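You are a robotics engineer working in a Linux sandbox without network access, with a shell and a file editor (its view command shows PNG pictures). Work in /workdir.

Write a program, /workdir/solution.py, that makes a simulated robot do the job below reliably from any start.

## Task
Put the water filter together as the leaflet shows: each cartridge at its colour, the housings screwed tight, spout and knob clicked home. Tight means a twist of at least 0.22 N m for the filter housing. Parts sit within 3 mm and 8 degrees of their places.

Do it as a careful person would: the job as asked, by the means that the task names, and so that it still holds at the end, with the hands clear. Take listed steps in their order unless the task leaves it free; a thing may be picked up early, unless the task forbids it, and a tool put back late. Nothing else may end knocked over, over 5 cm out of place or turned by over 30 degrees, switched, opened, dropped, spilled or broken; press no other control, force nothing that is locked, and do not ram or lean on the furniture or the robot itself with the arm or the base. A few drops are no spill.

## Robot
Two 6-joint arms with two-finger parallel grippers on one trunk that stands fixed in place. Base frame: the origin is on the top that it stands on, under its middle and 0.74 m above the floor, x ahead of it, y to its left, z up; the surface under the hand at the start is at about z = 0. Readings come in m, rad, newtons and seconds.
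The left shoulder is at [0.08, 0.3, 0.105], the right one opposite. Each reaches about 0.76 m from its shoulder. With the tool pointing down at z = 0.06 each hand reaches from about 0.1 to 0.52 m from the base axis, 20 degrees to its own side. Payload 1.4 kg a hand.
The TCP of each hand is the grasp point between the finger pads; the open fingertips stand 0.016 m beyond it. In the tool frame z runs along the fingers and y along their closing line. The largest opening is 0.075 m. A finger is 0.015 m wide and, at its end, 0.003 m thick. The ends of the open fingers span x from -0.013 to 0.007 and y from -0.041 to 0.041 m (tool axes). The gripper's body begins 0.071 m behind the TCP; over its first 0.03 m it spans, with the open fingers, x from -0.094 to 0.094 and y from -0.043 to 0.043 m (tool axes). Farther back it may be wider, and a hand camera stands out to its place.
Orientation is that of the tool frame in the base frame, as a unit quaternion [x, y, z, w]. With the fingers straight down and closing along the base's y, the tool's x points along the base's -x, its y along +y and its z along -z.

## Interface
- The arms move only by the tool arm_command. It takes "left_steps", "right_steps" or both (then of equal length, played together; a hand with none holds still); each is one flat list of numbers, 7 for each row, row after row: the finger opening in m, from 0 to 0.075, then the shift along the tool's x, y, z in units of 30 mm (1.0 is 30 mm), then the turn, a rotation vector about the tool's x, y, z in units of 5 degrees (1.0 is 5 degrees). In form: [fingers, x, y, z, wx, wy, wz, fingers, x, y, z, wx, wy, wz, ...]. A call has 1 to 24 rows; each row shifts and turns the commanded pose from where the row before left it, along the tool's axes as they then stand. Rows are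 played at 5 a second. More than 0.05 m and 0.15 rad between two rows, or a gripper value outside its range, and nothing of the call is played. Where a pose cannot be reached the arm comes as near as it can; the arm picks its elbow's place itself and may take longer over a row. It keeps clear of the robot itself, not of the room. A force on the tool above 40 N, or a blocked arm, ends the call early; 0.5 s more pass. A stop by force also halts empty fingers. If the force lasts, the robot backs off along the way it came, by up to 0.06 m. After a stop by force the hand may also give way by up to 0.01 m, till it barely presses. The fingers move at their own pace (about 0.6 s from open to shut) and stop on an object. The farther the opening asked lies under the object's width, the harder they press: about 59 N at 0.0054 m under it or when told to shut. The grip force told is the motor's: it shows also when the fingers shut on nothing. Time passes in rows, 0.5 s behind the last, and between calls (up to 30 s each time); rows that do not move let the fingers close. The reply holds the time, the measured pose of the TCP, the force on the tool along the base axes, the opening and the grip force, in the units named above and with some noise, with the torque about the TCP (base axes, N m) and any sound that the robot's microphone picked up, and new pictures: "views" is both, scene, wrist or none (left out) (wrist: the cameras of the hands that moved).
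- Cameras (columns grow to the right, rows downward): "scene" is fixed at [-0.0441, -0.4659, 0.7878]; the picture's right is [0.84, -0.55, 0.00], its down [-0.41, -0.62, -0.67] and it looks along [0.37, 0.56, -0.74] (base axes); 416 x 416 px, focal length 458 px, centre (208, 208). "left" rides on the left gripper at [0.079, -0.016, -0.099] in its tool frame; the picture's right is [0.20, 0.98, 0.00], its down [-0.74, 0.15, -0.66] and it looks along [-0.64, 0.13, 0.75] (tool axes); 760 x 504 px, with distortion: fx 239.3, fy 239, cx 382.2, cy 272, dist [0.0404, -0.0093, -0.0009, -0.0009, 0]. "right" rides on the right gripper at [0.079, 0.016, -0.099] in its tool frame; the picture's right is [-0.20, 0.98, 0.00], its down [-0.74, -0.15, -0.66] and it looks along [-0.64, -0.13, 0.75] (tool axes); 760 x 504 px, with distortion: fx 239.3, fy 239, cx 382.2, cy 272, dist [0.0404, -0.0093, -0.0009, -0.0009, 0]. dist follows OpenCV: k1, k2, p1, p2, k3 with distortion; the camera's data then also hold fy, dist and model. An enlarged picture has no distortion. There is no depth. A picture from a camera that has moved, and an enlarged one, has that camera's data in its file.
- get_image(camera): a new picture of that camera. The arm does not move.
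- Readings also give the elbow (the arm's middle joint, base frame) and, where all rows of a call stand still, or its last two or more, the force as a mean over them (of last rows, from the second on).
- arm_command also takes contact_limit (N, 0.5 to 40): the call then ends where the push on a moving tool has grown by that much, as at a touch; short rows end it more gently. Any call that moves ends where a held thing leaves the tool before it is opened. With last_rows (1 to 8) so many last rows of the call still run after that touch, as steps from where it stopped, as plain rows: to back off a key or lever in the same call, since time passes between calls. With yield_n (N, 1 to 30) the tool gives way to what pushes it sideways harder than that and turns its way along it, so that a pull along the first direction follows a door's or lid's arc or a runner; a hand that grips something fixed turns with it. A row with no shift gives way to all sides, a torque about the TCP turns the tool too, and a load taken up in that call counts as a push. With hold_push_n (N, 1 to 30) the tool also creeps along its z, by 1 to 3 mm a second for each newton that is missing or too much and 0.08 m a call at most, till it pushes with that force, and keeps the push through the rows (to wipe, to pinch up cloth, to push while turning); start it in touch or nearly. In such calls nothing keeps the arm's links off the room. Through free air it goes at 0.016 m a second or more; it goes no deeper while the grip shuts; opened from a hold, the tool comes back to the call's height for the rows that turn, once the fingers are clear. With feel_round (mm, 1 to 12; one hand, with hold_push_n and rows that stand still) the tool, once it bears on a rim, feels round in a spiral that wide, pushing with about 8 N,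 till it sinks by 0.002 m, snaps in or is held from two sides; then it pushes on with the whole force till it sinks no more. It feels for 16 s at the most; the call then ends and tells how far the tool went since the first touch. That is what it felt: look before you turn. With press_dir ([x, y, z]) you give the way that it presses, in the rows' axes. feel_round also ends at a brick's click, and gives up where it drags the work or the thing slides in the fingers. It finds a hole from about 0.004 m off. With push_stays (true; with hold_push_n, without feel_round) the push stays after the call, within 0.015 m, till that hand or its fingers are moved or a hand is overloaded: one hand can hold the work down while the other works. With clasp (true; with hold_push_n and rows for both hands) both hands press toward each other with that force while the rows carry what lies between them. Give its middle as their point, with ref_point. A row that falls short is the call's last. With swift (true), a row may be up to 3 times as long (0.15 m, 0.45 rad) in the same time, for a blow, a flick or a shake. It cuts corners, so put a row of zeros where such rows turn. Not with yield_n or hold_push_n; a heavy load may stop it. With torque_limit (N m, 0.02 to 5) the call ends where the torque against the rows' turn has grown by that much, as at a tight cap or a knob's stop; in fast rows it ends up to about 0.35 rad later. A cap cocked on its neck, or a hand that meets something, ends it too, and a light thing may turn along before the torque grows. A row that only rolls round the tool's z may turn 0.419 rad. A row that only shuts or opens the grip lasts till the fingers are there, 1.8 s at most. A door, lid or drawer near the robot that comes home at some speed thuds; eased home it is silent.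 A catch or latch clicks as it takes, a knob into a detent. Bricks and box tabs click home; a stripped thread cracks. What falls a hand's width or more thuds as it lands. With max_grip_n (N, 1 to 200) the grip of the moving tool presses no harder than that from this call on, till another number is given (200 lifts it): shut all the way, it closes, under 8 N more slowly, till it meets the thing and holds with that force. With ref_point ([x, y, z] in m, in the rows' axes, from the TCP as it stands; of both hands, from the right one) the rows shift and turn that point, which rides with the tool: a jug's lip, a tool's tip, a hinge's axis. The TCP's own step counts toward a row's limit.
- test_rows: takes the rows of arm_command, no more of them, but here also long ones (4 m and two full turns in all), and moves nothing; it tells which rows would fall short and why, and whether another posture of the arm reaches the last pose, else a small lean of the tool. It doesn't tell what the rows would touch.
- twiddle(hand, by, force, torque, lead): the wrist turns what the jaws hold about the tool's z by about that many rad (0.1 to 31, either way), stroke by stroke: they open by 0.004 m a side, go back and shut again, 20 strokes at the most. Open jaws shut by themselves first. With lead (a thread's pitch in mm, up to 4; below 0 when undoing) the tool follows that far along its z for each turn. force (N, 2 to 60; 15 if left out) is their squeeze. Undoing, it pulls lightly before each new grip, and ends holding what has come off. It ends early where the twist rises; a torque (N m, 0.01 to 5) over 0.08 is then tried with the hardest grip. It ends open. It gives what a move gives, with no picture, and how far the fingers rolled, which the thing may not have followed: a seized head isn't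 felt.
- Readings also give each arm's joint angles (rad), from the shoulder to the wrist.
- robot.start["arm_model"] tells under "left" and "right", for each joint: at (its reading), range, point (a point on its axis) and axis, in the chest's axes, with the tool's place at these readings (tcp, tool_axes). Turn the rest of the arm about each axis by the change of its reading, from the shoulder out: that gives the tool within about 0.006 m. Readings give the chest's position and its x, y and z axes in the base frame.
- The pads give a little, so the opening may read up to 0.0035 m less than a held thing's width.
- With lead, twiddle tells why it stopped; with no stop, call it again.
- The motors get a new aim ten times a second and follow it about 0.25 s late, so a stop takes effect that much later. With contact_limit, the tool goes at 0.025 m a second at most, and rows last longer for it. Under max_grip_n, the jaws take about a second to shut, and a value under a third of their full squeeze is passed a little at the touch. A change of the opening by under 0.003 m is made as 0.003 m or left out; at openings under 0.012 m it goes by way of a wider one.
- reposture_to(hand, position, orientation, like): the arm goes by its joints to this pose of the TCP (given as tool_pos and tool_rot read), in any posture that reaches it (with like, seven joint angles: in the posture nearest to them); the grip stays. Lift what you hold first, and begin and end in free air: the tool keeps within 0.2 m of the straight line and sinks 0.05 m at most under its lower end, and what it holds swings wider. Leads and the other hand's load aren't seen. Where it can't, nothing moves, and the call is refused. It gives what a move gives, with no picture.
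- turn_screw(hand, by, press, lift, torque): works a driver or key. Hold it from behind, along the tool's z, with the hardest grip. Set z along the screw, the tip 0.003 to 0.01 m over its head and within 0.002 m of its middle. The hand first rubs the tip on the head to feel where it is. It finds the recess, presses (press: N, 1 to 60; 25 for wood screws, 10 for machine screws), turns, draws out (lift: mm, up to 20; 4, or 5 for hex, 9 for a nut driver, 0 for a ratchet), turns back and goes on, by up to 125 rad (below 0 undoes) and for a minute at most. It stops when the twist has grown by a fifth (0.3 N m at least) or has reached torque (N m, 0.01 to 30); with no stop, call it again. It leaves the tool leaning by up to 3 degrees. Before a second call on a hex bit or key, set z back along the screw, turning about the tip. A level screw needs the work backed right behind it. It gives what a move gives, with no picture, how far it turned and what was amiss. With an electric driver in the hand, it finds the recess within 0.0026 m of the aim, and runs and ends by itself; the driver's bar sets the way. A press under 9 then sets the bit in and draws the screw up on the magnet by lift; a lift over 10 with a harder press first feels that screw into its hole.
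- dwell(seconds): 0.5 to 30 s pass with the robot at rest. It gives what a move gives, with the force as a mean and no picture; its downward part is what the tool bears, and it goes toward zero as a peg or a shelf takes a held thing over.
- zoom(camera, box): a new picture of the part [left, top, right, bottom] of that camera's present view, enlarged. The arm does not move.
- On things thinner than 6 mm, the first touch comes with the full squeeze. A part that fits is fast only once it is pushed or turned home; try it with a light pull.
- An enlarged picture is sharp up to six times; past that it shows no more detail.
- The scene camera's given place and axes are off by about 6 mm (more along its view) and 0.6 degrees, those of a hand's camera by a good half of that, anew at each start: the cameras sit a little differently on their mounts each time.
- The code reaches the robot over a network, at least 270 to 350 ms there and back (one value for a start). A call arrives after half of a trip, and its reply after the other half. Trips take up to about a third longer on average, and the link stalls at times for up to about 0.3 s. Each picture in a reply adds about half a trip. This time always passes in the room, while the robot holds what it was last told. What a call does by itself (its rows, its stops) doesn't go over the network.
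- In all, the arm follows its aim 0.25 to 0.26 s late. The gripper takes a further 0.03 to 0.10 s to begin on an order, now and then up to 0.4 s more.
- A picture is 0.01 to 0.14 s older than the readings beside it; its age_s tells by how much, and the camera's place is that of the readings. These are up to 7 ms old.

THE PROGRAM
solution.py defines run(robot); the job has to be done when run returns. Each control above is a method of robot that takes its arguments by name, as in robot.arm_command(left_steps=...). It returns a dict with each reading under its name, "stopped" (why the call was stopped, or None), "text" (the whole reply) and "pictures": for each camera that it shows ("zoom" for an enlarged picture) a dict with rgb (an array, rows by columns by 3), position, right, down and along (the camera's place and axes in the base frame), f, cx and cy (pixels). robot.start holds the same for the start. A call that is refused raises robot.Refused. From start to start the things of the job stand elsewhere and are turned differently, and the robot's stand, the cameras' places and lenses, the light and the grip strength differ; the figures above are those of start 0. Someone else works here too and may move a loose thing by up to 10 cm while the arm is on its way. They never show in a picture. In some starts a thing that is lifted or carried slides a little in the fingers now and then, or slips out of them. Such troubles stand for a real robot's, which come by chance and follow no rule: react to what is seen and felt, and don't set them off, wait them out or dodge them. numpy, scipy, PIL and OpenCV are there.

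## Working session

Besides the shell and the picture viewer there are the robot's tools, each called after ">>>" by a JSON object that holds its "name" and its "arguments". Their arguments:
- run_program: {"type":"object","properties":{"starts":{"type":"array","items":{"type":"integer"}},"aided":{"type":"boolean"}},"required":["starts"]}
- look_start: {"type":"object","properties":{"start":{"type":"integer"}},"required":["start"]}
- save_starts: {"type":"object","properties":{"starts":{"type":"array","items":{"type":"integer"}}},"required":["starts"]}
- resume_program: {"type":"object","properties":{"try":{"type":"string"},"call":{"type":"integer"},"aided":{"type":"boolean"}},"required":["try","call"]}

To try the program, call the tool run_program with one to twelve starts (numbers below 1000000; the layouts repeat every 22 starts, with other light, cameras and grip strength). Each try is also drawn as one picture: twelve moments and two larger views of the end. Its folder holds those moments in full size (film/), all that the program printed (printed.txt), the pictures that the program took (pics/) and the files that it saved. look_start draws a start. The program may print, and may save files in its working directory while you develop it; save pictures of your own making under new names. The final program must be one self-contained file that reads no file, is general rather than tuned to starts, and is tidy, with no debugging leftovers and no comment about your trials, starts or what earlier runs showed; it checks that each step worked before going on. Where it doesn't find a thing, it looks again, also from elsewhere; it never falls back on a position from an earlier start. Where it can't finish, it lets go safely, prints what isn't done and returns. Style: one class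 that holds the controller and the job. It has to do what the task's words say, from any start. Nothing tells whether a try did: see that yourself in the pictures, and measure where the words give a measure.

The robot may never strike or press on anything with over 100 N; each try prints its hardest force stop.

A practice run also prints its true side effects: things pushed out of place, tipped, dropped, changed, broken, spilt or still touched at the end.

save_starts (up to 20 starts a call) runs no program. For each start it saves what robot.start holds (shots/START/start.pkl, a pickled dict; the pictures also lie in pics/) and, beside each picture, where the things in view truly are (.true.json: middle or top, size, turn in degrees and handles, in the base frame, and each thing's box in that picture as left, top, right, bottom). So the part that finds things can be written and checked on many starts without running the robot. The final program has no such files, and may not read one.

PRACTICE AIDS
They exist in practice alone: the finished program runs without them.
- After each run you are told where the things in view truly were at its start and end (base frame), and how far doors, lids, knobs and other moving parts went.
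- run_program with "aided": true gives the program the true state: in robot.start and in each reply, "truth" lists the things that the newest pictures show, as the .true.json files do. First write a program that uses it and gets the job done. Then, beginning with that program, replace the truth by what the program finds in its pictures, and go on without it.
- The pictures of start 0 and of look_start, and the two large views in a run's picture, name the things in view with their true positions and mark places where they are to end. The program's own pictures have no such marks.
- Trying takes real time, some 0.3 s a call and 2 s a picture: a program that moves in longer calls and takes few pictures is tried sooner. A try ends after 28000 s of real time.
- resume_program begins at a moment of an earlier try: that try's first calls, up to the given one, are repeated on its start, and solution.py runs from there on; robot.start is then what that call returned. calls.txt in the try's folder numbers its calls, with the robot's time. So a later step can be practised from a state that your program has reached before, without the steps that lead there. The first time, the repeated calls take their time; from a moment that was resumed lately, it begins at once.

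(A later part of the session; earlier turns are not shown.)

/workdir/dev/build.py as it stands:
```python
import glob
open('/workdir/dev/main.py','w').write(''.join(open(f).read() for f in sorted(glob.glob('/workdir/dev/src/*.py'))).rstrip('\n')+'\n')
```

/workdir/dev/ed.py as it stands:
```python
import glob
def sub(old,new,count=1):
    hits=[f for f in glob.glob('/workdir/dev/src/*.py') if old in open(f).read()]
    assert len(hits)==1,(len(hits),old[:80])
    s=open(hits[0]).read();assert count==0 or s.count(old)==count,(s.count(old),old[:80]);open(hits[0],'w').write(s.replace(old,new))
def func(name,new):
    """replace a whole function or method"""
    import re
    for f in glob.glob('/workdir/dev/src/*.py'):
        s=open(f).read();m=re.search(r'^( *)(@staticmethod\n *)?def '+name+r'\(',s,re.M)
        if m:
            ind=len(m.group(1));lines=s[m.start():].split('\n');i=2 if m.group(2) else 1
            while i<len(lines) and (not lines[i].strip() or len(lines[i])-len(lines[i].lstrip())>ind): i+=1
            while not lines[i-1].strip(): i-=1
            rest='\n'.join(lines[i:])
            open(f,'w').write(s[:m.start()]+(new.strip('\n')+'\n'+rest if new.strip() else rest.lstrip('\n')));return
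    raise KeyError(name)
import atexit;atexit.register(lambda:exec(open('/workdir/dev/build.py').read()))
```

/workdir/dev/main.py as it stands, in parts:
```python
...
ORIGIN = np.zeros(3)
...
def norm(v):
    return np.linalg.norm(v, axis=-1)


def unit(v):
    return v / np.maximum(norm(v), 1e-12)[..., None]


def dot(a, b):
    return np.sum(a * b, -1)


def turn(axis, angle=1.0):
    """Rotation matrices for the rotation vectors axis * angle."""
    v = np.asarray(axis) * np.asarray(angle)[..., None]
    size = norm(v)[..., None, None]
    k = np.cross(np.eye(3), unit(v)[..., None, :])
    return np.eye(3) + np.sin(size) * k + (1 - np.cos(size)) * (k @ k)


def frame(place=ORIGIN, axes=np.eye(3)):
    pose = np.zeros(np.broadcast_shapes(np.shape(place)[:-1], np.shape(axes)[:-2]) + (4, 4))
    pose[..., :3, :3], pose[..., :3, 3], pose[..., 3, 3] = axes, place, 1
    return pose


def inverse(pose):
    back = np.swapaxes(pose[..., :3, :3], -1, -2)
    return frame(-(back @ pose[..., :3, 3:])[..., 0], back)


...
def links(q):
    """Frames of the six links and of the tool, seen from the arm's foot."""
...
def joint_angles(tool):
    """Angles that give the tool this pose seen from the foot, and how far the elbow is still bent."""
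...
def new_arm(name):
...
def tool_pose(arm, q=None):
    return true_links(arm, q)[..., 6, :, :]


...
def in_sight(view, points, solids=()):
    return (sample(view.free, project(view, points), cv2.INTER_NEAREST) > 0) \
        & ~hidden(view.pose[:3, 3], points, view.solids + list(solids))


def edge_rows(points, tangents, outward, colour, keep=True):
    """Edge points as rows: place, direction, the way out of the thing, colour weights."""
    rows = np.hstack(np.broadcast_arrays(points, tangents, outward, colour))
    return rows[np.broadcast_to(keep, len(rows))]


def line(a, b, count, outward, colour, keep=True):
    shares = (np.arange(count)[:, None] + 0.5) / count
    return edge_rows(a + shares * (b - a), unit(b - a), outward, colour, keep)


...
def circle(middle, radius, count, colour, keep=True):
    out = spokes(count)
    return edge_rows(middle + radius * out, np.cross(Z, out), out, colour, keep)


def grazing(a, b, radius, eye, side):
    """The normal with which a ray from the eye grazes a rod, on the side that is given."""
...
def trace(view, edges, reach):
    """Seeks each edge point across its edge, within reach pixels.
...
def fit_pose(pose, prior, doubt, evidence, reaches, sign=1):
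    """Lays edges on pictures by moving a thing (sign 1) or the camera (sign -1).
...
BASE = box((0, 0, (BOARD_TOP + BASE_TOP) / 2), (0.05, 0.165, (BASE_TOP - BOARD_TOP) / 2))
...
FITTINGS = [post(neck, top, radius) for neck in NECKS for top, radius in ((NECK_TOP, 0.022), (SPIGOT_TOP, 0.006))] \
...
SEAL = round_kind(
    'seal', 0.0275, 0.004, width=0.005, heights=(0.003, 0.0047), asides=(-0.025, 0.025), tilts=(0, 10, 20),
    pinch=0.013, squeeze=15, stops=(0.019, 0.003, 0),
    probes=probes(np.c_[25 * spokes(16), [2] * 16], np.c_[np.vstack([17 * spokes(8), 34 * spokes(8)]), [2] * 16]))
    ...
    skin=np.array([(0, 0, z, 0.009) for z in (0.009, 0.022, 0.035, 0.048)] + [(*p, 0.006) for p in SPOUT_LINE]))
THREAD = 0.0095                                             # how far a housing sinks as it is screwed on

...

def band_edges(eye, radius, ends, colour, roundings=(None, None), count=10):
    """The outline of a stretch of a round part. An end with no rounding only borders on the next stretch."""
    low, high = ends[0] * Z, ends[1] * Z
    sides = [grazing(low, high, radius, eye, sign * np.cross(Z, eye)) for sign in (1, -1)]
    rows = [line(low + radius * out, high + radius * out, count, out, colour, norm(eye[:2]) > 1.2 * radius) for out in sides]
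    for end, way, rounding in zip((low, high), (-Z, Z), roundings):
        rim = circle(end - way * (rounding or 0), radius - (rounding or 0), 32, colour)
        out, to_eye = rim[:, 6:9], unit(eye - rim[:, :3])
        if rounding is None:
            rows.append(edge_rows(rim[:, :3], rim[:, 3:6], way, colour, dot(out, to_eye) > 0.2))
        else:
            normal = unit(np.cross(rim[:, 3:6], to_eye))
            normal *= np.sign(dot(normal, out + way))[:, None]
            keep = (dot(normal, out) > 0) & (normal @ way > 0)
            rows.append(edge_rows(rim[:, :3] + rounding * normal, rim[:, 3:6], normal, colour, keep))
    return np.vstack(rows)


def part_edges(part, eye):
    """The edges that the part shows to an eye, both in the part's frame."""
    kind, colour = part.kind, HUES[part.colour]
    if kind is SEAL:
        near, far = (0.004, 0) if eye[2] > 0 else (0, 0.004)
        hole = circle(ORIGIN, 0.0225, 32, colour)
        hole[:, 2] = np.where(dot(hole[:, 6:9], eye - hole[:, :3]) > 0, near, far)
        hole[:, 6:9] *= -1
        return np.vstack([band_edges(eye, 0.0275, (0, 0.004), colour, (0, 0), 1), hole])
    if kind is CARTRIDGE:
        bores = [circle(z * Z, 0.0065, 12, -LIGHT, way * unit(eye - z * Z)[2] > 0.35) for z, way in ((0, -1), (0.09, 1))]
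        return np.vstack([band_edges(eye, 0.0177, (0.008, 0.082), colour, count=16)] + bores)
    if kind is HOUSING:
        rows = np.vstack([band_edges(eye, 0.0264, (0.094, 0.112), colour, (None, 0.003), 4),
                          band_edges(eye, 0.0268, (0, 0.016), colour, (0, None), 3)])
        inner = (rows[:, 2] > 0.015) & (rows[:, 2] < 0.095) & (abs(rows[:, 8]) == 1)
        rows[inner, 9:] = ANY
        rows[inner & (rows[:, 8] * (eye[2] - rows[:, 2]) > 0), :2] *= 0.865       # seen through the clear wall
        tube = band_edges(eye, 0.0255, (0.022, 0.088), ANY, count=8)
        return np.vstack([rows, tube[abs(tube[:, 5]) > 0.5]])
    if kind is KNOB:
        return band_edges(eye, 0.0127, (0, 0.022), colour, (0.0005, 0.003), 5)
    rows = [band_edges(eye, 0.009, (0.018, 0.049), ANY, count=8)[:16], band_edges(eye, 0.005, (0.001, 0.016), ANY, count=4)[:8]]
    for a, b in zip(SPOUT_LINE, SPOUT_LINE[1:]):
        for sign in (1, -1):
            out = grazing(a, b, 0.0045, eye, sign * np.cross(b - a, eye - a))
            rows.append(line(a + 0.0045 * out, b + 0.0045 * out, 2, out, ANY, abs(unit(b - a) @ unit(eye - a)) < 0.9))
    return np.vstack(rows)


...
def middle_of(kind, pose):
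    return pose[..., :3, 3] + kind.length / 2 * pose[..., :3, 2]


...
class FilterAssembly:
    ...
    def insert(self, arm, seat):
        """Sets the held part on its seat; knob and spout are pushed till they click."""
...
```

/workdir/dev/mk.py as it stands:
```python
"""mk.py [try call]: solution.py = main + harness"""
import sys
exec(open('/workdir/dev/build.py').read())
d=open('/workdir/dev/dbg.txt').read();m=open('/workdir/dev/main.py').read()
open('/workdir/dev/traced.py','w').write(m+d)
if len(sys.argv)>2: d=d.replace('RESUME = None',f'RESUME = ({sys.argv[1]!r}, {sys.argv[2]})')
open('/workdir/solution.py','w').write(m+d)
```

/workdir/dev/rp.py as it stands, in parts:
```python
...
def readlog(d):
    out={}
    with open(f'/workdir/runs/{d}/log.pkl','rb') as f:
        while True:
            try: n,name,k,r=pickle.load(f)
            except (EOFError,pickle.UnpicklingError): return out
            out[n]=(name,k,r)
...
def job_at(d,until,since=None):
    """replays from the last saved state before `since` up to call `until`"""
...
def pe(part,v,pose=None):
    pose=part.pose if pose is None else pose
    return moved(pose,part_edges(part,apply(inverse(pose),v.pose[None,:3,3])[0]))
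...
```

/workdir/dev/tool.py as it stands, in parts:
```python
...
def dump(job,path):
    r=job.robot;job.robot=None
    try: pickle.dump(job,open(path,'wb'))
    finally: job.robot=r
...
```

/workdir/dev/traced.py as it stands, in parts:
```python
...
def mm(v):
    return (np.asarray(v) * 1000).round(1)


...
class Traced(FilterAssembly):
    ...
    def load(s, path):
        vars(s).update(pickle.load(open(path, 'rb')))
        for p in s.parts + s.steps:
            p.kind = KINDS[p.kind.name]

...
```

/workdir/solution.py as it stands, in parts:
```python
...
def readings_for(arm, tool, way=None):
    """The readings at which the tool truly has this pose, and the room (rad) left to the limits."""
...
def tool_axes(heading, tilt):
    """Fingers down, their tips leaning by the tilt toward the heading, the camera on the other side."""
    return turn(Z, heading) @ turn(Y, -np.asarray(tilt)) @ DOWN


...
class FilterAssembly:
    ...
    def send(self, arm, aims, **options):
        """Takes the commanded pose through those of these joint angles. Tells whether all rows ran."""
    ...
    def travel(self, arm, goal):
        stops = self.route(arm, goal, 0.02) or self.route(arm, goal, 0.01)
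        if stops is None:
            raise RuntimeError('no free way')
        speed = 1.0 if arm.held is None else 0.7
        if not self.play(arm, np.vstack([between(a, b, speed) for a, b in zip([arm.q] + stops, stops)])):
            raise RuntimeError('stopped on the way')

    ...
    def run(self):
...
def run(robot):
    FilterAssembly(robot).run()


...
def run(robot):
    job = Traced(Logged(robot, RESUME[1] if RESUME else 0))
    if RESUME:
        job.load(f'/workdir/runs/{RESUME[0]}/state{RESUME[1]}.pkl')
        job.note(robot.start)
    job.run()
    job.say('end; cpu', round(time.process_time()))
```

View /workdir/pics/m.png

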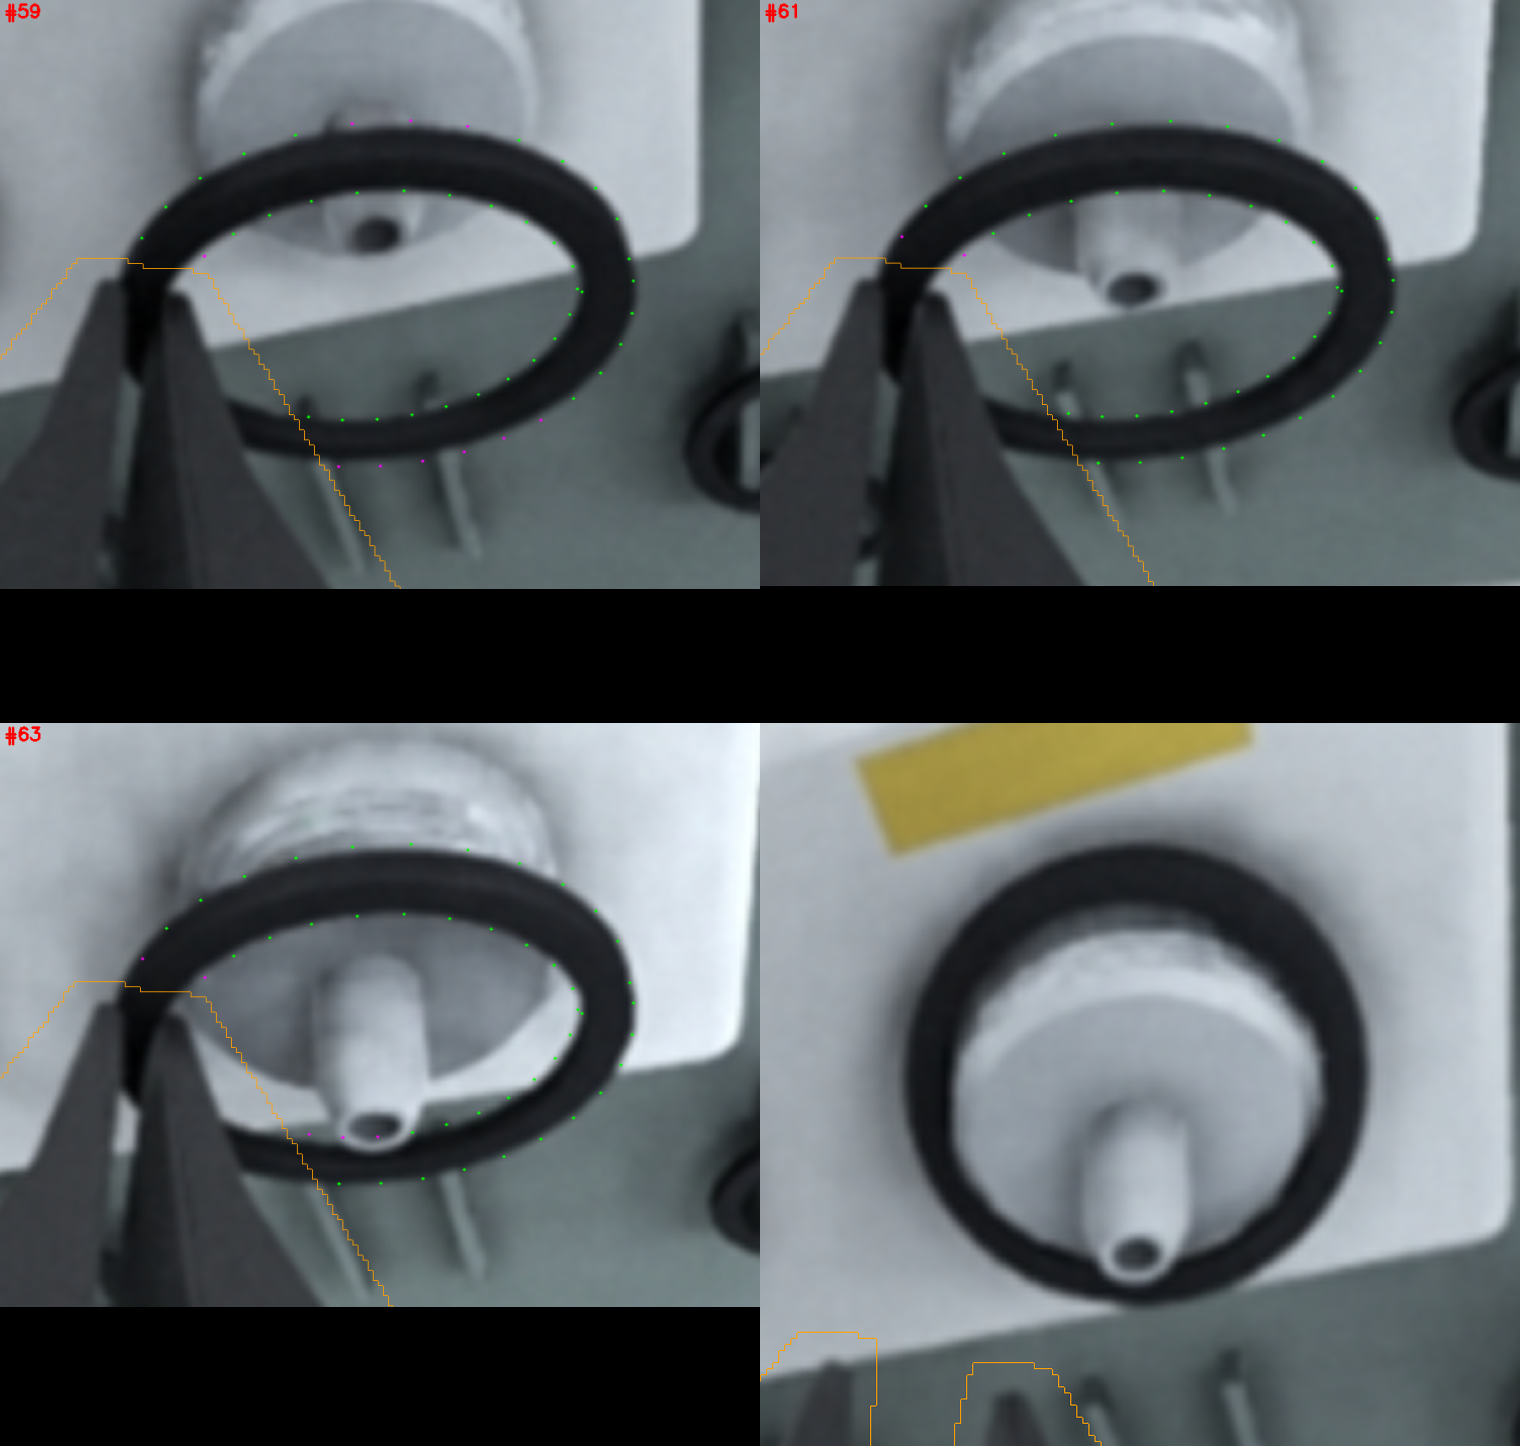

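```bash
cd /workdir/dev; cat > e.py <<'EOF'
from ed import *
func('band_edges','''
def rim_edges(eye, radius, height, way, rounding, colour, side=1):
    """The outline of a round part's rounded rim at the end that faces this way; side -1 for the rim of a hole."""
    rim = circle(height * Z - way * rounding, radius - side * rounding, 32, colour)
    out = side * rim[:, 6:9]
    normal = unit(np.cross(rim[:, 3:6], eye - rim[:, :3]))
    normal *= np.sign(dot(normal, out + way))[:, None]
    return edge_rows(rim[:, :3] + rounding * normal, rim[:, 3:6], normal, colour, (dot(normal, out) > 0) & (normal @ way > 0))


def band_edges(eye, radius, ends, colour, roundings=(None, None), count=10):
    """The outline of a stretch of a round part. An end with no rounding only borders on the next stretch."""
    low, high = ends[0] * Z, ends[1] * Z
    sides = [grazing(low, high, radius, eye, sign * np.cross(Z, eye)) for sign in (1, -1)]
    rows = [line(low + radius * out, high + radius * out, count, out, colour, norm(eye[:2]) > 1.2 * radius) for out in sides]
    for end, way, rounding in zip(ends, (-Z, Z), roundings):
        if rounding is None:
            rim = circle(end * Z, radius, 32, colour)
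            rows.append(edge_rows(rim[:, :3], rim[:, 3:6], way, colour, dot(rim[:, 6:9], unit(eye - rim[:, :3])) > 0.2))
        else:
            rows.append(rim_edges(eye, radius, end, way, rounding, colour))
    return np.vstack(rows)
''')
sub("""        near, far = (0.004, 0) if eye[2] > 0 else (0, 0.004)
        hole = circle(ORIGIN, 0.0225, 32, colour)
        hole[:, 2] = np.where(dot(hole[:, 6:9], eye - hole[:, :3]) > 0, near, far)
        hole[:, 6:9] *= -1
        return np.vstack([band_edges(eye, 0.0275, (0, 0.004), colour, (0, 0), 1), hole])
""","""        return np.vstack([rim_edges(eye, radius, height, way, RR[2], colour, side)
                          for radius, side in ((RR[0], 1), (RR[1], -1)) for height, way in ((0, -Z), (0.004, Z))])
""")
sub("THREAD = 0.0095 ","RR = [0.0275, 0.0225, 0.001]\nTHREAD = 0.0095 ")
EOF
cat > a.py <<'EOF'
from rp import *
import io,contextlib
data=[]
for d,spans in (('028_start0',[(43,69),(91,146),(146,159)]),('028_start5',[(43,94)])):
  log=readlog(d)
  for a,b in spans:
    with contextlib.redirect_stdout(io.StringIO()): j=job_at(d,b,a)
    for f in j.fits:
        if len(f.views)==1 and hasattr(f.views[0],'tool') and f.fit.share>.55:
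            T=log[f.n][2]['truth'];b0=np.array([.28,.095,0]) if d[-1]=='0' else np.array([.23,.195,0])
            P=np.array([t['centre'] for t in T if 'seal' in t['name']])-b0;m=middle_of(SEAL,f.fit.pose);i=np.argmin(norm(P-m))
            v=f.views[0];del v.arm
            data.append((d,f.n,v,f.fit.pose,P[i]))
pickle.dump(data,open('seals.pkl','wb'));print(len(data))
EOF
python a.py; python e.py
cat > a.py <<'EOF'
from rp import *
data=pickle.load(open('seals.pkl','rb'));p=Record(kind=SEAL,colour='black')
held=[x for x in data if x[4][2]>.06];rest=[x for x in data if x[4][2]<.025]
for R in ([27.5,22.5,0],[27.5,22.5,1],[27.5,22.5,1.5],[27.5,22.5,2],[27.75,22.75,1.5],[27.75,22.75,2],[28,23,2],[28,22.75,2],[27.75,22.5,2]):
    traced.RR[:]=np.array(R)/1000;out=[]
    for S,dz in ((held,.003),(rest,.0015)):
        E=[];res=[]
        for d,n,v,pose,t in S:
            def ev(q,_):
                e=pe(p,v,q);return [(v,e[in_sight(v,e[:,:3],[BASE]+FITTINGS[:6])])]
            f=fit_pose(pose,pose,np.diag([.003,.003,dz,.1,.1,.1] if S is held else [.003,.003,dz,.01,.01,.01])**2,ev,(3,2,2,2));E.append(middle_of(SEAL,f.pose)-t)
            off,_,ok=trace(v,ev(f.pose,0)[0][1],2);res+=list(off[ok&(abs(off)<1)])
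        out+=[mm(np.mean(E,0)),mm(np.std(E,0)),len(res),round(np.mean(res),2),round(np.std(res),2)]
    print(R,*out)
EOF
python a.py
cat > a.py <<'EOF'
from rp import *
for n in range(82,90):
    import io,contextlib
    with contextlib.redirect_stdout(io.StringIO()): j=job_at('028_start0',n,71)
    a=j.arms[0];print(n,mm(tool_pose(a)[:3,3]),tool_pose(a)[:3,2],tool_pose(a)[:3,1],mm(a.width),j.reply['left_force'])
EOF
git stash 2>/dev/null; echo
```

```text
25
[27.5, 22.5, 0] [ 1.1  0.6 -2.7] [0.5 0.6 0.7] 333 -0.36 0.35 [-0.8  0.4 -0.5] [0.5 0.8 0.7] 314 -0.12 0.34
[27.5, 22.5, 1] [-0.7 -0.  -0.2] [0.4 0.3 0.5] 357 0.04 0.22 [-0.9  0.5  0.3] [0.4 1.3 0.7] 309 0.15 0.23
[27.5, 22.5, 1.5] [-1.2 -0.3  0.6] [0.4 0.5 0.4] 353 0.3 0.27 [-1.   0.5  0.5] [0.4 1.5 0.8] 302 0.29 0.24
[27.5, 22.5, 2] [-1.4 -0.5  0.8] [0.5 0.6 0.5] 294 0.43 0.3 [-1.1  0.6  0.6] [0.3 1.6 0.8] 290 0.4 0.31
[27.75, 22.75, 1.5] [-0.8 -0.4  0.2] [0.4 0.3 0.4] 349 0.31 0.28 [-0.9  0.5 -0.5] [0.5 0.9 0.8] 299 0.27 0.27
[27.75, 22.75, 2] [-0.9 -0.6  0.4] [0.6 0.5 0.6] 291 0.43 0.3 [-1.   0.6 -0.2] [0.4 1.1 0.8] 282 0.38 0.33
[28, 23, 2] [-0.5 -0.6  0.1] [0.6 0.4 0.6] 286 0.43 0.3 [-0.9  0.5 -0.9] [0.5 0.6 0.8] 264 0.3 0.37
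[28, 22.75, 2] [-0.5 -0.5 -0.1] [0.5 0.3 0.4] 317 0.35 0.31 [-0.9  0.5 -0.9] [0.6 0.7 0.8] 293 0.29 0.33
[27.75, 22.5, 2] [-1.  -0.4  0.3] [0.4 0.4 0.4] 323 0.35 0.31 [-0.9  0.5 -0. ] [0.4 1.2 0.8] 298 0.31 0.28
```

```bash
cd /workdir/dev; cat > e.py <<'EOF'
from ed import *
sub("RR = [0.0275, 0.0225, 0.001]\n","")
sub("""way, RR[2], colour, side)
                          for radius, side in ((RR[0], 1), (RR[1], -1))""","""way, 0.001, colour, side)
                          for radius, side in ((0.0275, 1), (0.0225, -1))""")
EOF
cat > a.py <<'EOF'
import sys;sys.path.insert(0,'/workdir/dev')
from rp import *
log=readlog('028_start0');S=pickle.load(open('/workdir/runs/028_start0/state91.pkl','rb'));a=S['arms'][0]
for n in list(range(46,55))+list(range(81,91))+list(range(111,120)):
    name,k,r=log[n]
    if name=='get_image': print(n,'img');continue
    told=frame(r['left_tool_pos'],Rotation.from_quat(r['left_tool_rot']).as_matrix());q=joint_angles(inverse(a.told_foot)@told)[0]
    t=tool_pose(a,q);print(n,len(k['left_steps'])//7,mm(t[:3,3]),t[:3,2],t[:3,1],mm(r['left_opening']),r['left_force'],q)
EOF
python a.py;python e.py
```

```text
46 img
47 5 [108.8 110.7  56. ] [-0.0021 -0.1668 -0.986 ] [ 1.      0.0072 -0.0034] 20.9 [0.8, 0.5, 1.7] [-0.3326  0.2593  0.2038  1.0069 -0.1606  1.1903]
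48 6 [109.  105.9  37.4] [-0.003  -0.1688 -0.9856] [ 1.     -0.0013 -0.0028] 20.9 [0.0, 0.1, 1.6] [-0.3451  0.2815  0.251   0.9351 -0.1624  1.186 ]
49 2 [109.  106.   37.1] [-0.0028 -0.1689 -0.9856] [ 1.      0.0002 -0.0029] 20.9 [-1.1, 0.1, 0.8] [-0.3448  0.2818  0.2519  0.9338 -0.1625  1.1849]
50 2 [108.8 106.2  36.9] [-0.0056 -0.169  -0.9856] [ 1.     -0.     -0.0057] 20.9 [-1.3, 0.3, 1.3] [-0.3439  0.2834  0.2505  0.9364 -0.1636  1.1859]
51 2 [109.4 106.8  36.4] [-0.0056 -0.1662 -0.9861] [ 1.      0.0013 -0.0059] 20.9 [-0.5, -0.1, 0.2] [-0.343   0.2864  0.2487  0.9363 -0.1609  1.1857]
52 2 [109.2 106.1  36.1] [-0.0041 -0.1702 -0.9854] [ 1.      0.0015 -0.0045] 20.9 [1.3, 0.0, 1.3] [-0.3434  0.2844  0.2526  0.9316 -0.1643  1.1849]
53 2 [108.8 105.8  35.5] [-0.007  -0.1732 -0.9849] [ 1.     -0.     -0.0071] 20.9 [-0.1, -0.1, 0.3] [-0.3428  0.2853  0.2536  0.9314 -0.1682  1.1868]
54 6 [108.7 105.8  35.4] [-0.0069 -0.1731 -0.9849] [ 1.      0.0013 -0.0072] 4.8 [0.0, 0.0, 3.5] [-0.3429  0.2852  0.2541  0.9309 -0.1679  1.1853]
81 img
82 5 [160.7 195.   58.7] [ 0.0023 -0.0024 -1.    ] [-1.     -0.0055 -0.0023] 21.1 [0.5, 0.7, 3.1] [ 0.0866  0.3979  0.0216  1.0971  0.0048 -1.5223]
83 6 [158.9 198.5  35.9] [-0.0053 -0.0007 -1.    ] [-1.     -0.0003  0.0053] 21.1 [0.9, 0.1, 1.5] [ 0.0959  0.4197  0.0838  1.0212  0.0077 -1.5087]
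84 2 [158.3 196.   34.6] [-0.0037 -0.0017 -1.    ] [-1.     -0.0016  0.0037] 21.1 [3.0, 0.9, -1.7] [ 0.0901  0.4167  0.0939  1.0129  0.0065 -1.516 ]
85 2 [158.2 195.6  34.4] [-0.0051 -0.003  -1.    ] [-1.     -0.0017  0.0051] 21.1 [-1.2, 0.4, -1.0] [ 0.0896  0.4178  0.0934  1.0139  0.0052 -1.5165]
86 2 [158.6 195.9  36. ] [-0.0054  0.0026 -1.    ] [-1.      0.0012  0.0054] 21.1 [-3.6, -0.4, -1.6] [ 0.0878  0.4179  0.0856  1.0211  0.0109 -1.5153]
87 2 [160.1 197.9  36.3] [ 0.0018  0.0011 -1.    ] [-1.     -0.0044 -0.0018] 21.1 [3.6, 0.3, 0.8] [ 0.0936  0.4168  0.0862  1.0147  0.0088 -1.5152]
88 2 [160.7 197.7  35.9] [ 0.0046 -0.0017 -1.    ] [-1.     -0.0058 -0.0046] 21.1 [0.7, 0.0, 0.9] [ 0.0945  0.4167  0.0887  1.0097  0.0057 -1.5157]
89 6 [159.7 197.7  36.1] [ 0.0005 -0.006  -1.    ] [-1.     -0.006  -0.0005] 0.0 [-1.4, 0.3, 0.1] [ 0.0965  0.417   0.0879  1.0147  0.0017 -1.5138]
90 2 [161.  197.5  36. ] [ 0.0047 -0.0044 -1.    ] [-0.9999 -0.0102 -0.0047] 16.1 [0.7, -0.5, 1.2] [ 0.0951  0.4172  0.088   1.0101  0.003  -1.5194]
111 img
112 5 [161.5 195.9  57. ] [-0.0063 -0.003  -1.    ] [-1.      0.0043  0.0063] 21.1 [0.1, 0.3, 1.5] [ 0.0886  0.4118  0.0083  1.105   0.0051 -1.5104]
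113 6 [160.1 198.   34.6] [ 0.0003  0.0024 -1.    ] [-1.     -0.0029 -0.0003] 21.1 [0.2, -0.4, 0.7] [ 0.0935  0.4195  0.0889  1.0105  0.0103 -1.5138]
114 2 [162.3 194.8  35.6] [ 0.0017 -0.007  -1.    ] [-1.      0.001  -0.0017] 21.1 [-1.9, -0.1, -0.1] [ 0.0884  0.4259  0.0769  1.0154  0.0005 -1.515 ]
115 2 [158.8 197.8  34. ] [-0.0081 -0.0006 -1.    ] [-1.     -0.0031  0.0081] 21.1 [3.6, -0.1, 0.9] [ 0.094   0.4231  0.0867  1.0178  0.0081 -1.5134]
116 2 [162.4 197.8  37.9] [ 0.0015 -0.0018 -1.    ] [-1.     -0.0032 -0.0015] 21.1 [1.2, -1.2, -1.1] [ 0.094   0.4242  0.0691  1.0247  0.0059 -1.5134]
117 2 [160.6 197.6  34.4] [ 0.0018  0.0011 -1.    ] [-1.     -0.0044 -0.0018] 21.1 [1.2, 0.7, 0.0] [ 0.0929  0.4201  0.0892  1.0083  0.0088 -1.5158]
118 2 [160.9 197.8  34.1] [ 0.0018  0.0011 -1.    ] [-1.     -0.0044 -0.0018] 21.1 [1.8, 0.2, 0.8] [ 0.0934  0.4216  0.0883  1.0077  0.0088 -1.5154]
119 6 [160.2 197.9  33.6] [ 0.0019  0.001  -1.    ] [-1.     -0.0043 -0.0019] 5.3 [0.6, 0.7, 0.6] [ 0.0938  0.4196  0.0933  1.0048  0.0088 -1.5149]
```

```bash
cd /workdir/dev; cat > jl.py <<'EOF'
from rp import *
def jointlog(d,h):
    log=readlog(d);arm=new_arm(h);out={}
    def Q(r): return joint_angles(inverse(arm.told_foot)@frame(r[h+'_tool_pos'],Rotation.from_quat(r[h+'_tool_rot']).as_matrix()))[0]
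    cmd=links(Q(log[min(log)][2]))[6]
    for n,(name,k,r) in log.items():
        if h+'_steps' in k and 'refused' not in r:
            aims=[]
            for row in np.reshape(k[h+'_steps'],(-1,7)): cmd=cmd@frame(row[1:4]*.03,turn(np.radians(row[4:]*5)));aims.append(joint_angles(cmd)[0])
            out[n]=(np.array(aims),Q(r),r)
            if r['stopped']: cmd=links(Q(r))[6]
    return out
EOF
cat > a.py <<'EOF'
from jl import *
L=jointlog('028_start0','left');p=None
for n,(aims,q,r) in L.items():
    if p is not None and (46<n<56 or 79<n<91 or 110<n<142): print(n,len(aims),'daim',mm(aims[-1]-p[0][-1]),'\tdq',mm(q-p[1]),'\tlag',mm(aims[-1]-q))
    p=(aims,q)
for n in (43,69,71,91,94,104): print(mm(pickle.load(open(f'/workdir/runs/028_start0/state{n}.pkl','rb'))['arms'][0].slack).tolist())
EOF
python a.py
```

```text
47 5 daim [ -13.2   30.    81.8 -102.    -8.2  -26.6] 	dq [ -11.8   29.1   88.9 -107.4   -6.1  -12.7] 	lag [-7.6 12.8  0.6 -0.3 -7.  -6.2]
48 6 daim [-12.2  25.4  49.5 -78.4  -1.9  -5.8] 	dq [-12.6  22.2  47.2 -71.8  -1.8  -4.3] 	lag [-7.2 16.   2.9 -7.  -7.1 -7.7]
49 2 daim [ 3.2 -0.   0.  -0.   0.  -0. ] 	dq [ 0.4  0.3  0.9 -1.3 -0.1 -1.1] 	lag [-4.4 15.8  2.1 -5.7 -7.  -6.6]
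50 2 daim [ 0.2 -0.   0.  -0.   0.3 -0. ] 	dq [ 0.9  1.6 -1.4  2.6 -1.1  1. ] 	lag [-5.  14.1  3.5 -8.3 -5.6 -7.6]
51 2 daim [ 0.6  1.4  0.   0.  14.7 -0. ] 	dq [ 0.9  3.  -1.7 -0.1  2.7 -0.3] 	lag [-5.3 12.6  5.2 -8.2  6.3 -7.4]
52 2 daim [  0.6  -7.5  -0.   -0.  -12.9   0. ] 	dq [-0.4 -2.   3.8 -4.7 -3.4 -0.8] 	lag [-4.3  7.1  1.4 -3.5 -3.2 -6.6]
53 2 daim [-1.4  6.8  2.7 -3.8 -0.1  0.4] 	dq [ 0.6  0.9  1.1 -0.2 -3.9  2. ] 	lag [-6.3 13.   3.  -7.1  0.6 -8.1]
54 6 daim [0. 0. 0. 0. 0. 0.] 	dq [-0.1 -0.1  0.5 -0.5  0.2 -1.5] 	lag [-6.2 13.   2.5 -6.6  0.4 -6.6]
55 6 daim [   3.2  -31.5 -100.2  129.9    2.5    2. ] 	dq [  1.2 -14.3 -77.  113.    0.8   0.3] 	lag [ -4.3  -4.2 -20.7  10.3   2.1  -4.8]
80 13 daim [ -164.4   352.1  -160.3   -62.6   215.3 -1037.3] 	dq [ -165.2   348.2  -158.6   -63.3   213.8 -1034.8] 	lag [ -7.6  11.2 -14.2  -1.4   6.9 -11.7]
82 5 daim [  -7.4    8.3  107.8 -115.3  -17.8   -1.4] 	dq [  -8.9    9.    88.3 -113.8   -6.5   -7.6] 	lag [-6.1 10.5  5.3 -2.8 -4.4 -5.5]
83 6 daim [ 17.2  18.8  69.6 -82.8  13.4  20. ] 	dq [  9.3  21.8  62.2 -75.8   2.9  13.6] 	lag [ 1.7  7.5 12.6 -9.8  6.2  0.9]
84 2 daim [-13.  -16.3  -0.2  -0.  -12.1 -14. ] 	dq [-5.8 -3.1 10.1 -8.3 -1.2 -7.3] 	lag [-5.4 -5.8  2.4 -1.6 -4.7 -5.9]
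85 2 daim [ -1.3   8.  -18.1  13.9  -0.   -0.4] 	dq [-0.5  1.1 -0.6  1.  -1.3 -0.5] 	lag [ -6.3   1.1 -15.1  11.4  -3.4  -5.8]
86 2 daim [-0.  -4.1 -0.   0.  11.3  0.8] 	dq [-1.8  0.1 -7.8  7.2  5.7  1.1] 	lag [-4.5 -3.1 -7.4  4.2  2.2 -6.2]
87 2 daim [ 11.9  -3.2  16.7 -15.9 -11.2  -0.8] 	dq [ 5.8 -1.1  0.6 -6.5 -2.1  0.1] 	lag [ 1.6 -5.2  8.7 -5.3 -6.9 -7.1]
88 2 daim [ 0.1 10.9 -0.9 -3.6  0.   1.2] 	dq [ 1.  -0.1  2.5 -4.9 -3.  -0.5] 	lag [ 0.8  5.8  5.3 -4.  -3.8 -5.4]
89 6 daim [0. 0. 0. 0. 0. 0.] 	dq [ 2.   0.3 -0.7  5.  -4.   1.9] 	lag [-1.2  5.5  6.  -9.   0.2 -7.2]
90 2 daim [0. 0. 0. 0. 0. 0.] 	dq [-1.4  0.2  0.1 -4.7  1.3 -5.6] 	lag [ 0.2  5.3  5.9 -4.3 -1.1 -1.6]
112 5 daim [ -13.6   23.5   90.6 -100.8   -9.5   15. ] 	dq [-13.6  30.7  61.8 -95.   -2.8   4.8] 	lag [-5.3  5.4 13.6 -7.5 -2.6  1.3]
113 6 daim [ 12.4  11.6  72.6 -87.3   8.8 -15.2] 	dq [  4.9   7.7  80.6 -94.4   5.2  -3.4] 	lag [  2.2   9.3   5.6  -0.4   1.  -10.5]
114 2 daim [-11.8   0.  -25.    6.1 -14.2   1. ] 	dq [ -5.1   6.4 -12.    4.9  -9.8  -1.1] 	lag [-4.5  3.  -7.5  0.8 -3.4 -8.3]
115 2 daim [ 12.7 -22.1  26.2   2.9  17.1  10.9] 	dq [ 5.6 -2.8  9.8  2.4  7.6  1.5] 	lag [  2.6 -16.3   8.9   1.3   6.1   1.1]
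116 2 daim [  0.8   6.6 -26.2   0.4 -10.9  -1.5] 	dq [  0.    1.1 -17.7   6.8  -2.2   0. ] 	lag [  3.4 -10.7   0.4  -5.1  -2.6  -0.5]
117 2 daim [ -0.   -5.2  25.7 -10.9  10.5  -1.8] 	dq [ -1.1  -4.1  20.2 -16.3   2.9  -2.4] 	lag [  4.4 -11.8   5.9   0.3   5.    0.2]
118 2 daim [-1.7 10.6  2.6 -4.3 -0.1 -0. ] 	dq [ 0.5  1.5 -0.9 -0.6 -0.   0.5] 	lag [ 2.3 -2.7  9.4 -3.4  4.9 -0.3]
119 6 daim [0. 0. 0. 0. 0. 0.] 	dq [ 0.4 -2.   5.  -3.  -0.   0.4] 	lag [ 1.9 -0.7  4.4 -0.5  5.  -0.8]
120 6 daim [-10.9 -40.8 -95.6 112.8  -0.5   1.2] 	dq [ -8.8 -18.3 -89.2 108.8   4.6  -1.6] 	lag [ -0.2 -23.1  -2.    3.5  -0.1   2. ]
122 20 daim [-325.1 -199.2  -47.8  114.1   62.7  817.9] 	dq [-317.6 -213.   -39.7  115.8   57.4  813.9] 	lag [ -7.8  -9.3 -10.1   1.7   5.1   6. ]
123 20 daim [-245.8 -182.4  346.5    5.5  -96.1  697.2] 	dq [-247.2 -180.6  328.5   11.3  -82.   697.2] 	lag [ -6.4 -11.1   7.9  -4.1  -8.9   6. ]
125 3 daim [-12.   35.3  27.9 -22.5  -1.5   1. ] 	dq [ -8.8  16.7  33.3 -26.3  -3.8   9.7] 	lag [-9.6  7.4  2.4 -0.3 -6.6 -2.7]
126 2 daim [ -0.   -4.1 -11.5   0.1  13.7 -15.9] 	dq [ -0.5   1.   -0.4  -1.6   4.4 -10.7] 	lag [-9.1  2.3 -8.6  1.3  2.7 -7.9]
127 2 daim [ -0.1 -14.3   0.1   2.6  -8.7  12.8] 	dq [-6.2 -2.9 -0.6  1.1 -1.4  4. ] 	lag [-3.  -9.1 -7.9  2.8 -4.6  0.9]
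128 2 daim [ 15.1  17.4  -0.   -1.9   6.7 -11.6] 	dq [11.5  1.9  0.8 -0.7 -0.5 -0.6] 	lag [  0.5   6.4  -8.7   1.6   2.6 -10.1]
129 2 daim [-13.1  -3.6  -0.    2.    1.2  -0. ] 	dq [-6.3  1.4 -2.2  3.2  1.5 -2.4] 	lag [-6.3  1.5 -6.5  0.4  2.4 -7.7]
131 4 daim [ -2.   14.7  60.8 -57.8 -13.6   0. ] 	dq [ -5.    6.3  48.5 -54.4  -6.3  -2.6] 	lag [-3.3  9.9  5.8 -3.  -4.9 -5.1]
132 2 daim [11.3 -0.1  0.   0.1 13.  14.8] 	dq [6.7 0.2 1.2 2.2 5.3 8.7] 	lag [ 1.3  9.7  4.7 -5.1  2.8  1. ]
133 2 daim [  1.7  -0.  -12.5   0.    0.4 -17.9] 	dq [ 4.1  4.1 -0.6 -1.5 -0.5 -6.5] 	lag [ -1.1   5.6  -7.2  -3.6   3.6 -10.3]
134 2 daim [-13.5 -19.8   0.   -3.6   0.2   2.6] 	dq [-8.7 -2.2 -0.5 -6.5  4.4 -0.5] 	lag [ -5.9 -12.   -6.6  -0.7  -0.6  -7.2]
135 2 daim [  7.5  -0.1   0.1   4.  -15.4   9.2] 	dq [  5.2  -1.6   1.2  -0.5 -12.2   5.7] 	lag [ -3.6 -10.6  -7.7   3.7  -3.8  -3.7]
137 2 daim [-10.6  28.3   0.6  -1.9  15.  -12.8] 	dq [-9.8  4.2 -1.   0.5  7.3 -5.8] 	lag [ -4.4  13.5  -6.2   1.3   3.9 -10.7]
138 2 daim [ 9.3 -0.1  5.9 -0.  -0.1  9. ] 	dq [ 6.9  6.   1.3 -1.3 -1.5  3.1] 	lag [-2.   7.4 -1.6  2.7  5.3 -4.7]
139 2 daim [ 1.4  1.  -5.9  0.1  0.  -9.6] 	dq [-0.8  2.6 -1.1  0.9  1.5 -3.2] 	lag [  0.2   5.8  -6.3   1.8   3.8 -11.1]
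140 2 daim [ -0.1 -17.4   3.9  -0.1   0.1   9.6] 	dq [-1.  -0.5 -1.   2.   1.9  0.9] 	lag [  1.1 -11.   -1.4  -0.3   2.   -2.5]
141 2 daim [0. 0. 0. 0. 0. 0.] 	dq [ 0.9 -2.6  0.4 -4.1 -0.5  0.8] 	lag [ 0.2 -8.5 -1.8  3.8  2.4 -3.3]
[[-10.6, -0.3, -0.4, -11.0, 7.8, -13.5], [-6.6, 0.1, 16.2, 3.7, 14.3, 1.3]]
[[-4.2, -9.0, -6.4, -8.4, -6.3, -6.8], [1.1, 7.5, 11.6, 7.1, 7.3, 4.2]]
[[-2.9, -6.2, -7.2, -10.2, -7.8, -3.0], [3.8, 13.9, 11.0, 2.8, 3.9, 12.7]]
[[-5.0, -13.6, -5.6, -8.0, -7.8, -8.2], [3.0, 6.4, 7.7, 1.6, 5.9, 0.2]]
[[-1.6, -10.0, -5.2, -3.0, -7.6, -5.2], [4.5, 8.3, 8.8, 4.1, 6.0, 6.3]]
[[-2.2, -11.0, -9.2, -7.1, -7.2, -8.5], [4.8, 12.0, 0.1, 3.8, 6.3, 7.6]]
```

```bash
cd /workdir/dev; cat kin.py | head -40; cat > a.py <<'EOF'
from jl import *
log=readlog('028_start0');arm=new_arm('right');h='right'
Q=[];J=[];P=[];R=[]
for n,(name,k,r) in log.items():
    if n>45 and 'time' in r and h+'_tool_pos' in r:
        Q.append(joint_angles(inverse(arm.told_foot)@frame(r[h+'_tool_pos'],Rotation.from_quat(r[h+'_tool_rot']).as_matrix()))[0]);J.append(r[h+'_joint angles']);P.append(r[h+'_tool_pos']);R.append(r[h+'_tool_rot'])
for A in (Q,J,P,R): print(np.mean(A,0),mm(np.std(A,0)),mm(np.std(np.diff(A,axis=0),0)/1.41))
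print(J[:5],R[:5],P[:5])
print(log[47][2]['text'])
p=log[46][2]['pictures']['left'];print({k:v for k,v in p.items() if k!='rgb'})
EOF
python a.py
```

```text
import numpy as np, math
from scipy.spatial.transform import Rotation as Rot
np.set_printoptions(precision=4,suppress=True,linewidth=170)
X,Y,Z=np.eye(3)
def rot(v):
    return Rot.from_rotvec(v).as_matrix()
def rx(a): c,s=math.cos(a),math.sin(a); return np.array([[1,0,0],[0,c,-s],[0,s,c]])
def ry(a): c,s=math.cos(a),math.sin(a); return np.array([[c,0,s],[0,1,0],[-s,0,c]])
def rz(a): c,s=math.cos(a),math.sin(a); return np.array([[c,-s,0],[s,c,0],[0,0,1]])
SIDE={'left':1,'right':-1}
TOOL0=np.array([[0,0,1.],[0,1,0],[-1,0,0]])
LO=np.array([-2.58,-1.5359,0.0349-math.pi/2,-1.5359,-1.5359,-2.0595])
HI=np.array([2.58,2.0595,3.0543-math.pi/2,1.5359,1.5359,2.0595])
def angles(h,q):
    s=SIDE[h]
    return np.array([-s*q[0],q[1],q[3]-math.pi/2,q[4],s*(q[5]-math.pi/2),-s*q[6]])
def chain(h,t):
    R=rz(t[0]);P=[np.array([0.06,0.3*SIDE[h],0.105])];A=[Z]
    P.append(P[-1]+R@[0.02,0,0]);A.append(R[:,1]);R=R@ry(t[1])
    P.append(P[-1]+R@[0,0,0.264]);A.append(R[:,1]);R=R@ry(t[2])
    P.append(P[-1]+R@[0.245,0,0.06]);A.append(R[:,1]);R=R@ry(t[3])
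    P.append(P[-1]+R@[0.074,0,0]);A.append(R[:,2]);R=R@rz(t[4])
    P.append(P[-1]);A.append(R[:,0]);R=R@rx(t[5])
    return P[-1]+R@[0.1663,0,-0.044],R@TOOL0,np.array(P),np.array(A)
def fk(h,t): return chain(h,t)[:2]
L1=0.264;L2=math.hypot(.245,.06);B2=math.atan2(.06,.245)
def ik(h,p,R):
    """angles and margin to the limits (rad, negative when out of reach)"""
    w=p-0.1663*R[:,2]-0.044*R[:,0]-[0.06,0.3*SIDE[h],0.105]
    t1=math.atan2(w[1],w[0]);M=rz(-t1)@R@TOOL0.T
    pitch=math.atan2(-M[2,0],M[0,0])
    if pitch<-math.pi/2: pitch+=2*math.pi
    t5=math.asin(max(-1,min(1,M[1,0])));t6=math.atan2(-M[1,2],M[1,1])
    r=math.hypot(w[0],w[1])-0.02-0.074*math.cos(pitch);z=w[2]+0.074*math.sin(pitch)
    d=math.hypot(r,z)
    if d>L1+L2-1e-4: return None,(L1+L2-d)*5-0.1
    el=math.atan2(z,r)
    a=math.acos(max(-1,min(1,(L1*L1+d*d-L2*L2)/(2*L1*d))));b=math.acos(max(-1,min(1,(L2*L2+d*d-L1*L1)/(2*L2*d))))
    t2=math.pi/2-(el+a); t23=B2-(el-b)
    t=np.array([t1,t2,t23-t2,pitch-t23,t5,t6])
[-0.6894 -0.4896 -0.2598  1.2994 -0.0142  0.0178] [3.4 0.8 1.5 2.3 3.  2.2] [0.7 0.4 0.5 0.4 1.  0.5]
[-0.6875 -0.4895  0.      1.3107  1.2999  1.5872  0.0184] [2.3 0.5 0.  1.7 1.2 0.7 1.6] [0.3 0.1 0.  0.3 0.2 0.2 0.2]
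[ 0.2258 -0.4388  0.3857] [0.1 0.6 0.5] [0. 0. 0.]
[ 0.3054  0.8173 -0.1668  0.4592] [0.5 0.6 1.  0.9] [0.2 0.1 0.2 0.2]
[[-0.682, -0.49, 0.0, 1.316, 1.302, 1.588, 0.021], [-0.682, -0.49, 0.0, 1.314, 1.302, 1.588, 0.021], [-0.682, -0.49, 0.0, 1.314, 1.302, 1.588, 0.021], [-0.682, -0.49, 0.0, 1.314, 1.302, 1.588, 0.021], [-0.684, -0.49, 0.0, 1.314, 1.302, 1.588, 0.021]] [[0.305, 0.819, -0.165, 0.458], [0.305, 0.819, -0.165, 0.458], [0.305, 0.819, -0.165, 0.458], [0.305, 0.819, -0.165, 0.458], [0.305, 0.819, -0.165, 0.458]] [[0.2259, -0.4377, 0.3842], [0.2259, -0.4378, 0.3842], [0.2259, -0.4378, 0.3843], [0.2259, -0.4378, 0.3843], [0.2259, -0.4378, 0.3844]]
time: 163.3
left_tool_pos: [0.3878, 0.2013, 0.0593]
left_tool_rot: [0.69, 0.718, -0.052, 0.079]
left_force: [0.8, 0.5, 1.7]
left_ft_torque: [0.04, -0.01, -0.03]
left_opening: 0.0209
left_finger_force: 0.0
left_joint angles: [0.332, 0.26, 0.0, 1.773, 1.007, 1.408, -1.192]
left_elbow: [0.143, 0.271, 0.36]
right_tool_pos: [0.2259, -0.4377, 0.3842]
right_tool_rot: [0.305, 0.819, -0.165, 0.458]
right_force: [-0.7, 0.0, -1.3]
right_ft_torque: [0.02, 0.0, 0.0]
right_opening: 0.0749
right_finger_force: 0.0
right_joint angles: [-0.682, -0.49, 0.0, 1.316, 1.302, 1.588, 0.021]
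right_elbow: [-0.021, -0.2342, 0.338]
left joints allow a turn about the tool's z of: [0.698, -3.491]
chest position: [-0.0001, 0.0001, 0.105]
chest axes: [[1.0, 0.0, 0.0], [0.0, 1.0, 0.0], [0.0, 0.0, 1.0]]
{'position': array([0.3654, 0.3011, 0.1716]), 'right': array([0.9706, 0.2405, 0.008 ]), 'down': array([ 0.1421, -0.6   ,  0.7873]), 'along': array([ 0.1942, -0.763 , -0.6166]), 'f': 239.3, 'cx': 382.2, 'cy': 272.0, 'fy': 239.0, 'dist': array([ 0.0404, -0.0093, -0.0009, -0.0009,  0.    ]), 'model': 'radial', 'age_s': 0.033}
```

```bash
cd /workdir/dev; cat > xp.py <<'EOF'
"""xp.py try call file: solution.py = main + harness + experiment (defines experiment(job))"""
import sys
exec(open('/workdir/dev/mk.py').read())
s=open('/workdir/solution.py').read().replace("    job.run()\n","    experiment(job)\n")
open('/workdir/solution.py','w').write(s+'\n\n'+open(sys.argv[3]).read())
EOF
cat > x1.txt <<'EOF'
def experiment(j):
    a=j.arms[0];rs=np.random.default_rng(1);out=[]
    tool=frame((.135,.195,.09),tool_axes(0,0)@turn(Z,-math.pi/2))
    q,room=readings_for(a,tool)
    if room<0: q,room=readings_for(a,frame((.135,.195,.09),tool_axes(0,0)@turn(Z,math.pi/2)))
    j.travel(a,q);home=a.aim.copy()
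    for i in range(160):
        aim=a.aim if i<14 or i%8==0 else home+rs.normal(size=6)*.011
        rows=2 if i<80 else (1 if i<120 else 4)
        old=a.aim.copy(),a.q.copy();j.send(a,np.tile(aim,(rows,1)));out.append((rows,*old,aim,a.q.copy(),j.reply['left_tool_pos'],j.reply['left_force']))
    pickle.dump(out,open('steps.pkl','wb'))
EOF
python xp.py 028_start0 43 x1.txt
```

```text
(no output)
```

>>> {"name": "resume_program", "arguments": {"try": "028_start0", "call": 43}}

```text
start 0: the program ran to its end; ended at 343 s after 161 calls; force stops 0; side effects: none; picture: runs/029_start0/film.png
truly, at the start (base frame, m): housing seal middle [0.415, 0.29, 0.021], turned -90.0 degrees; sediment cartridge middle [0.273, 0.345, 0.055], turned -5.0 degrees; housing seal middle [0.415, 0.198, 0.021], turned -90.0 degrees; carbon cartridge middle [0.33, 0.37, 0.055], turned -90.0 degrees; housing seal middle [0.415, 0.106, 0.021], turned -90.0 degrees; ceramic cartridge middle [0.205, 0.399, 0.055], turned 167.0 degrees; filter housing middle [0.245, -0.13, 0.066], turned -90.0 degrees; filter housing middle [0.267, -0.263, 0.037], turned -166.0 degrees; filter housing middle [0.34, -0.175, 0.066], turned -90.0 degrees; filter spout middle [0.43, -0.098, 0.087], turned -90.0 degrees; flow knob middle [0.474, 0.065, 0.021], turned 41.0 degrees; grey filter board middle [0.355, 0.095, 0.014], turned -90.0 degrees; water filter base middle [0.28, 0.095, 0.046], turned -90.0 degrees; leaflet middle [0.644, 0.077, 0.133], turned -92.0 degrees
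truly, at the end (base frame, m): housing seal middle [0.415, 0.29, 0.021], turned -90.0 degrees; sediment cartridge middle [0.273, 0.345, 0.055], turned -5.0 degrees; housing seal middle [0.415, 0.198, 0.021], turned -90.0 degrees; carbon cartridge middle [0.33, 0.37, 0.055], turned -90.0 degrees; housing seal middle [0.415, 0.106, 0.021], turned -90.0 degrees; ceramic cartridge middle [0.205, 0.399, 0.055], turned 167.0 degrees; filter housing middle [0.245, -0.13, 0.066], turned -90.0 degrees; filter housing middle [0.267, -0.263, 0.037], turned -166.0 degrees; filter housing middle [0.34, -0.175, 0.066], turned -90.0 degrees; flow knob middle [0.474, 0.065, 0.021], turned 41.0 degrees; grey filter board middle [0.355, 0.095, 0.014], turned -90.0 degrees; water filter base middle [0.28, 0.095, 0.046], turned -90.0 degrees; leaflet middle [0.644, 0.077, 0.133], turned -92.0 degrees
#204 343s end; cpu 1
```

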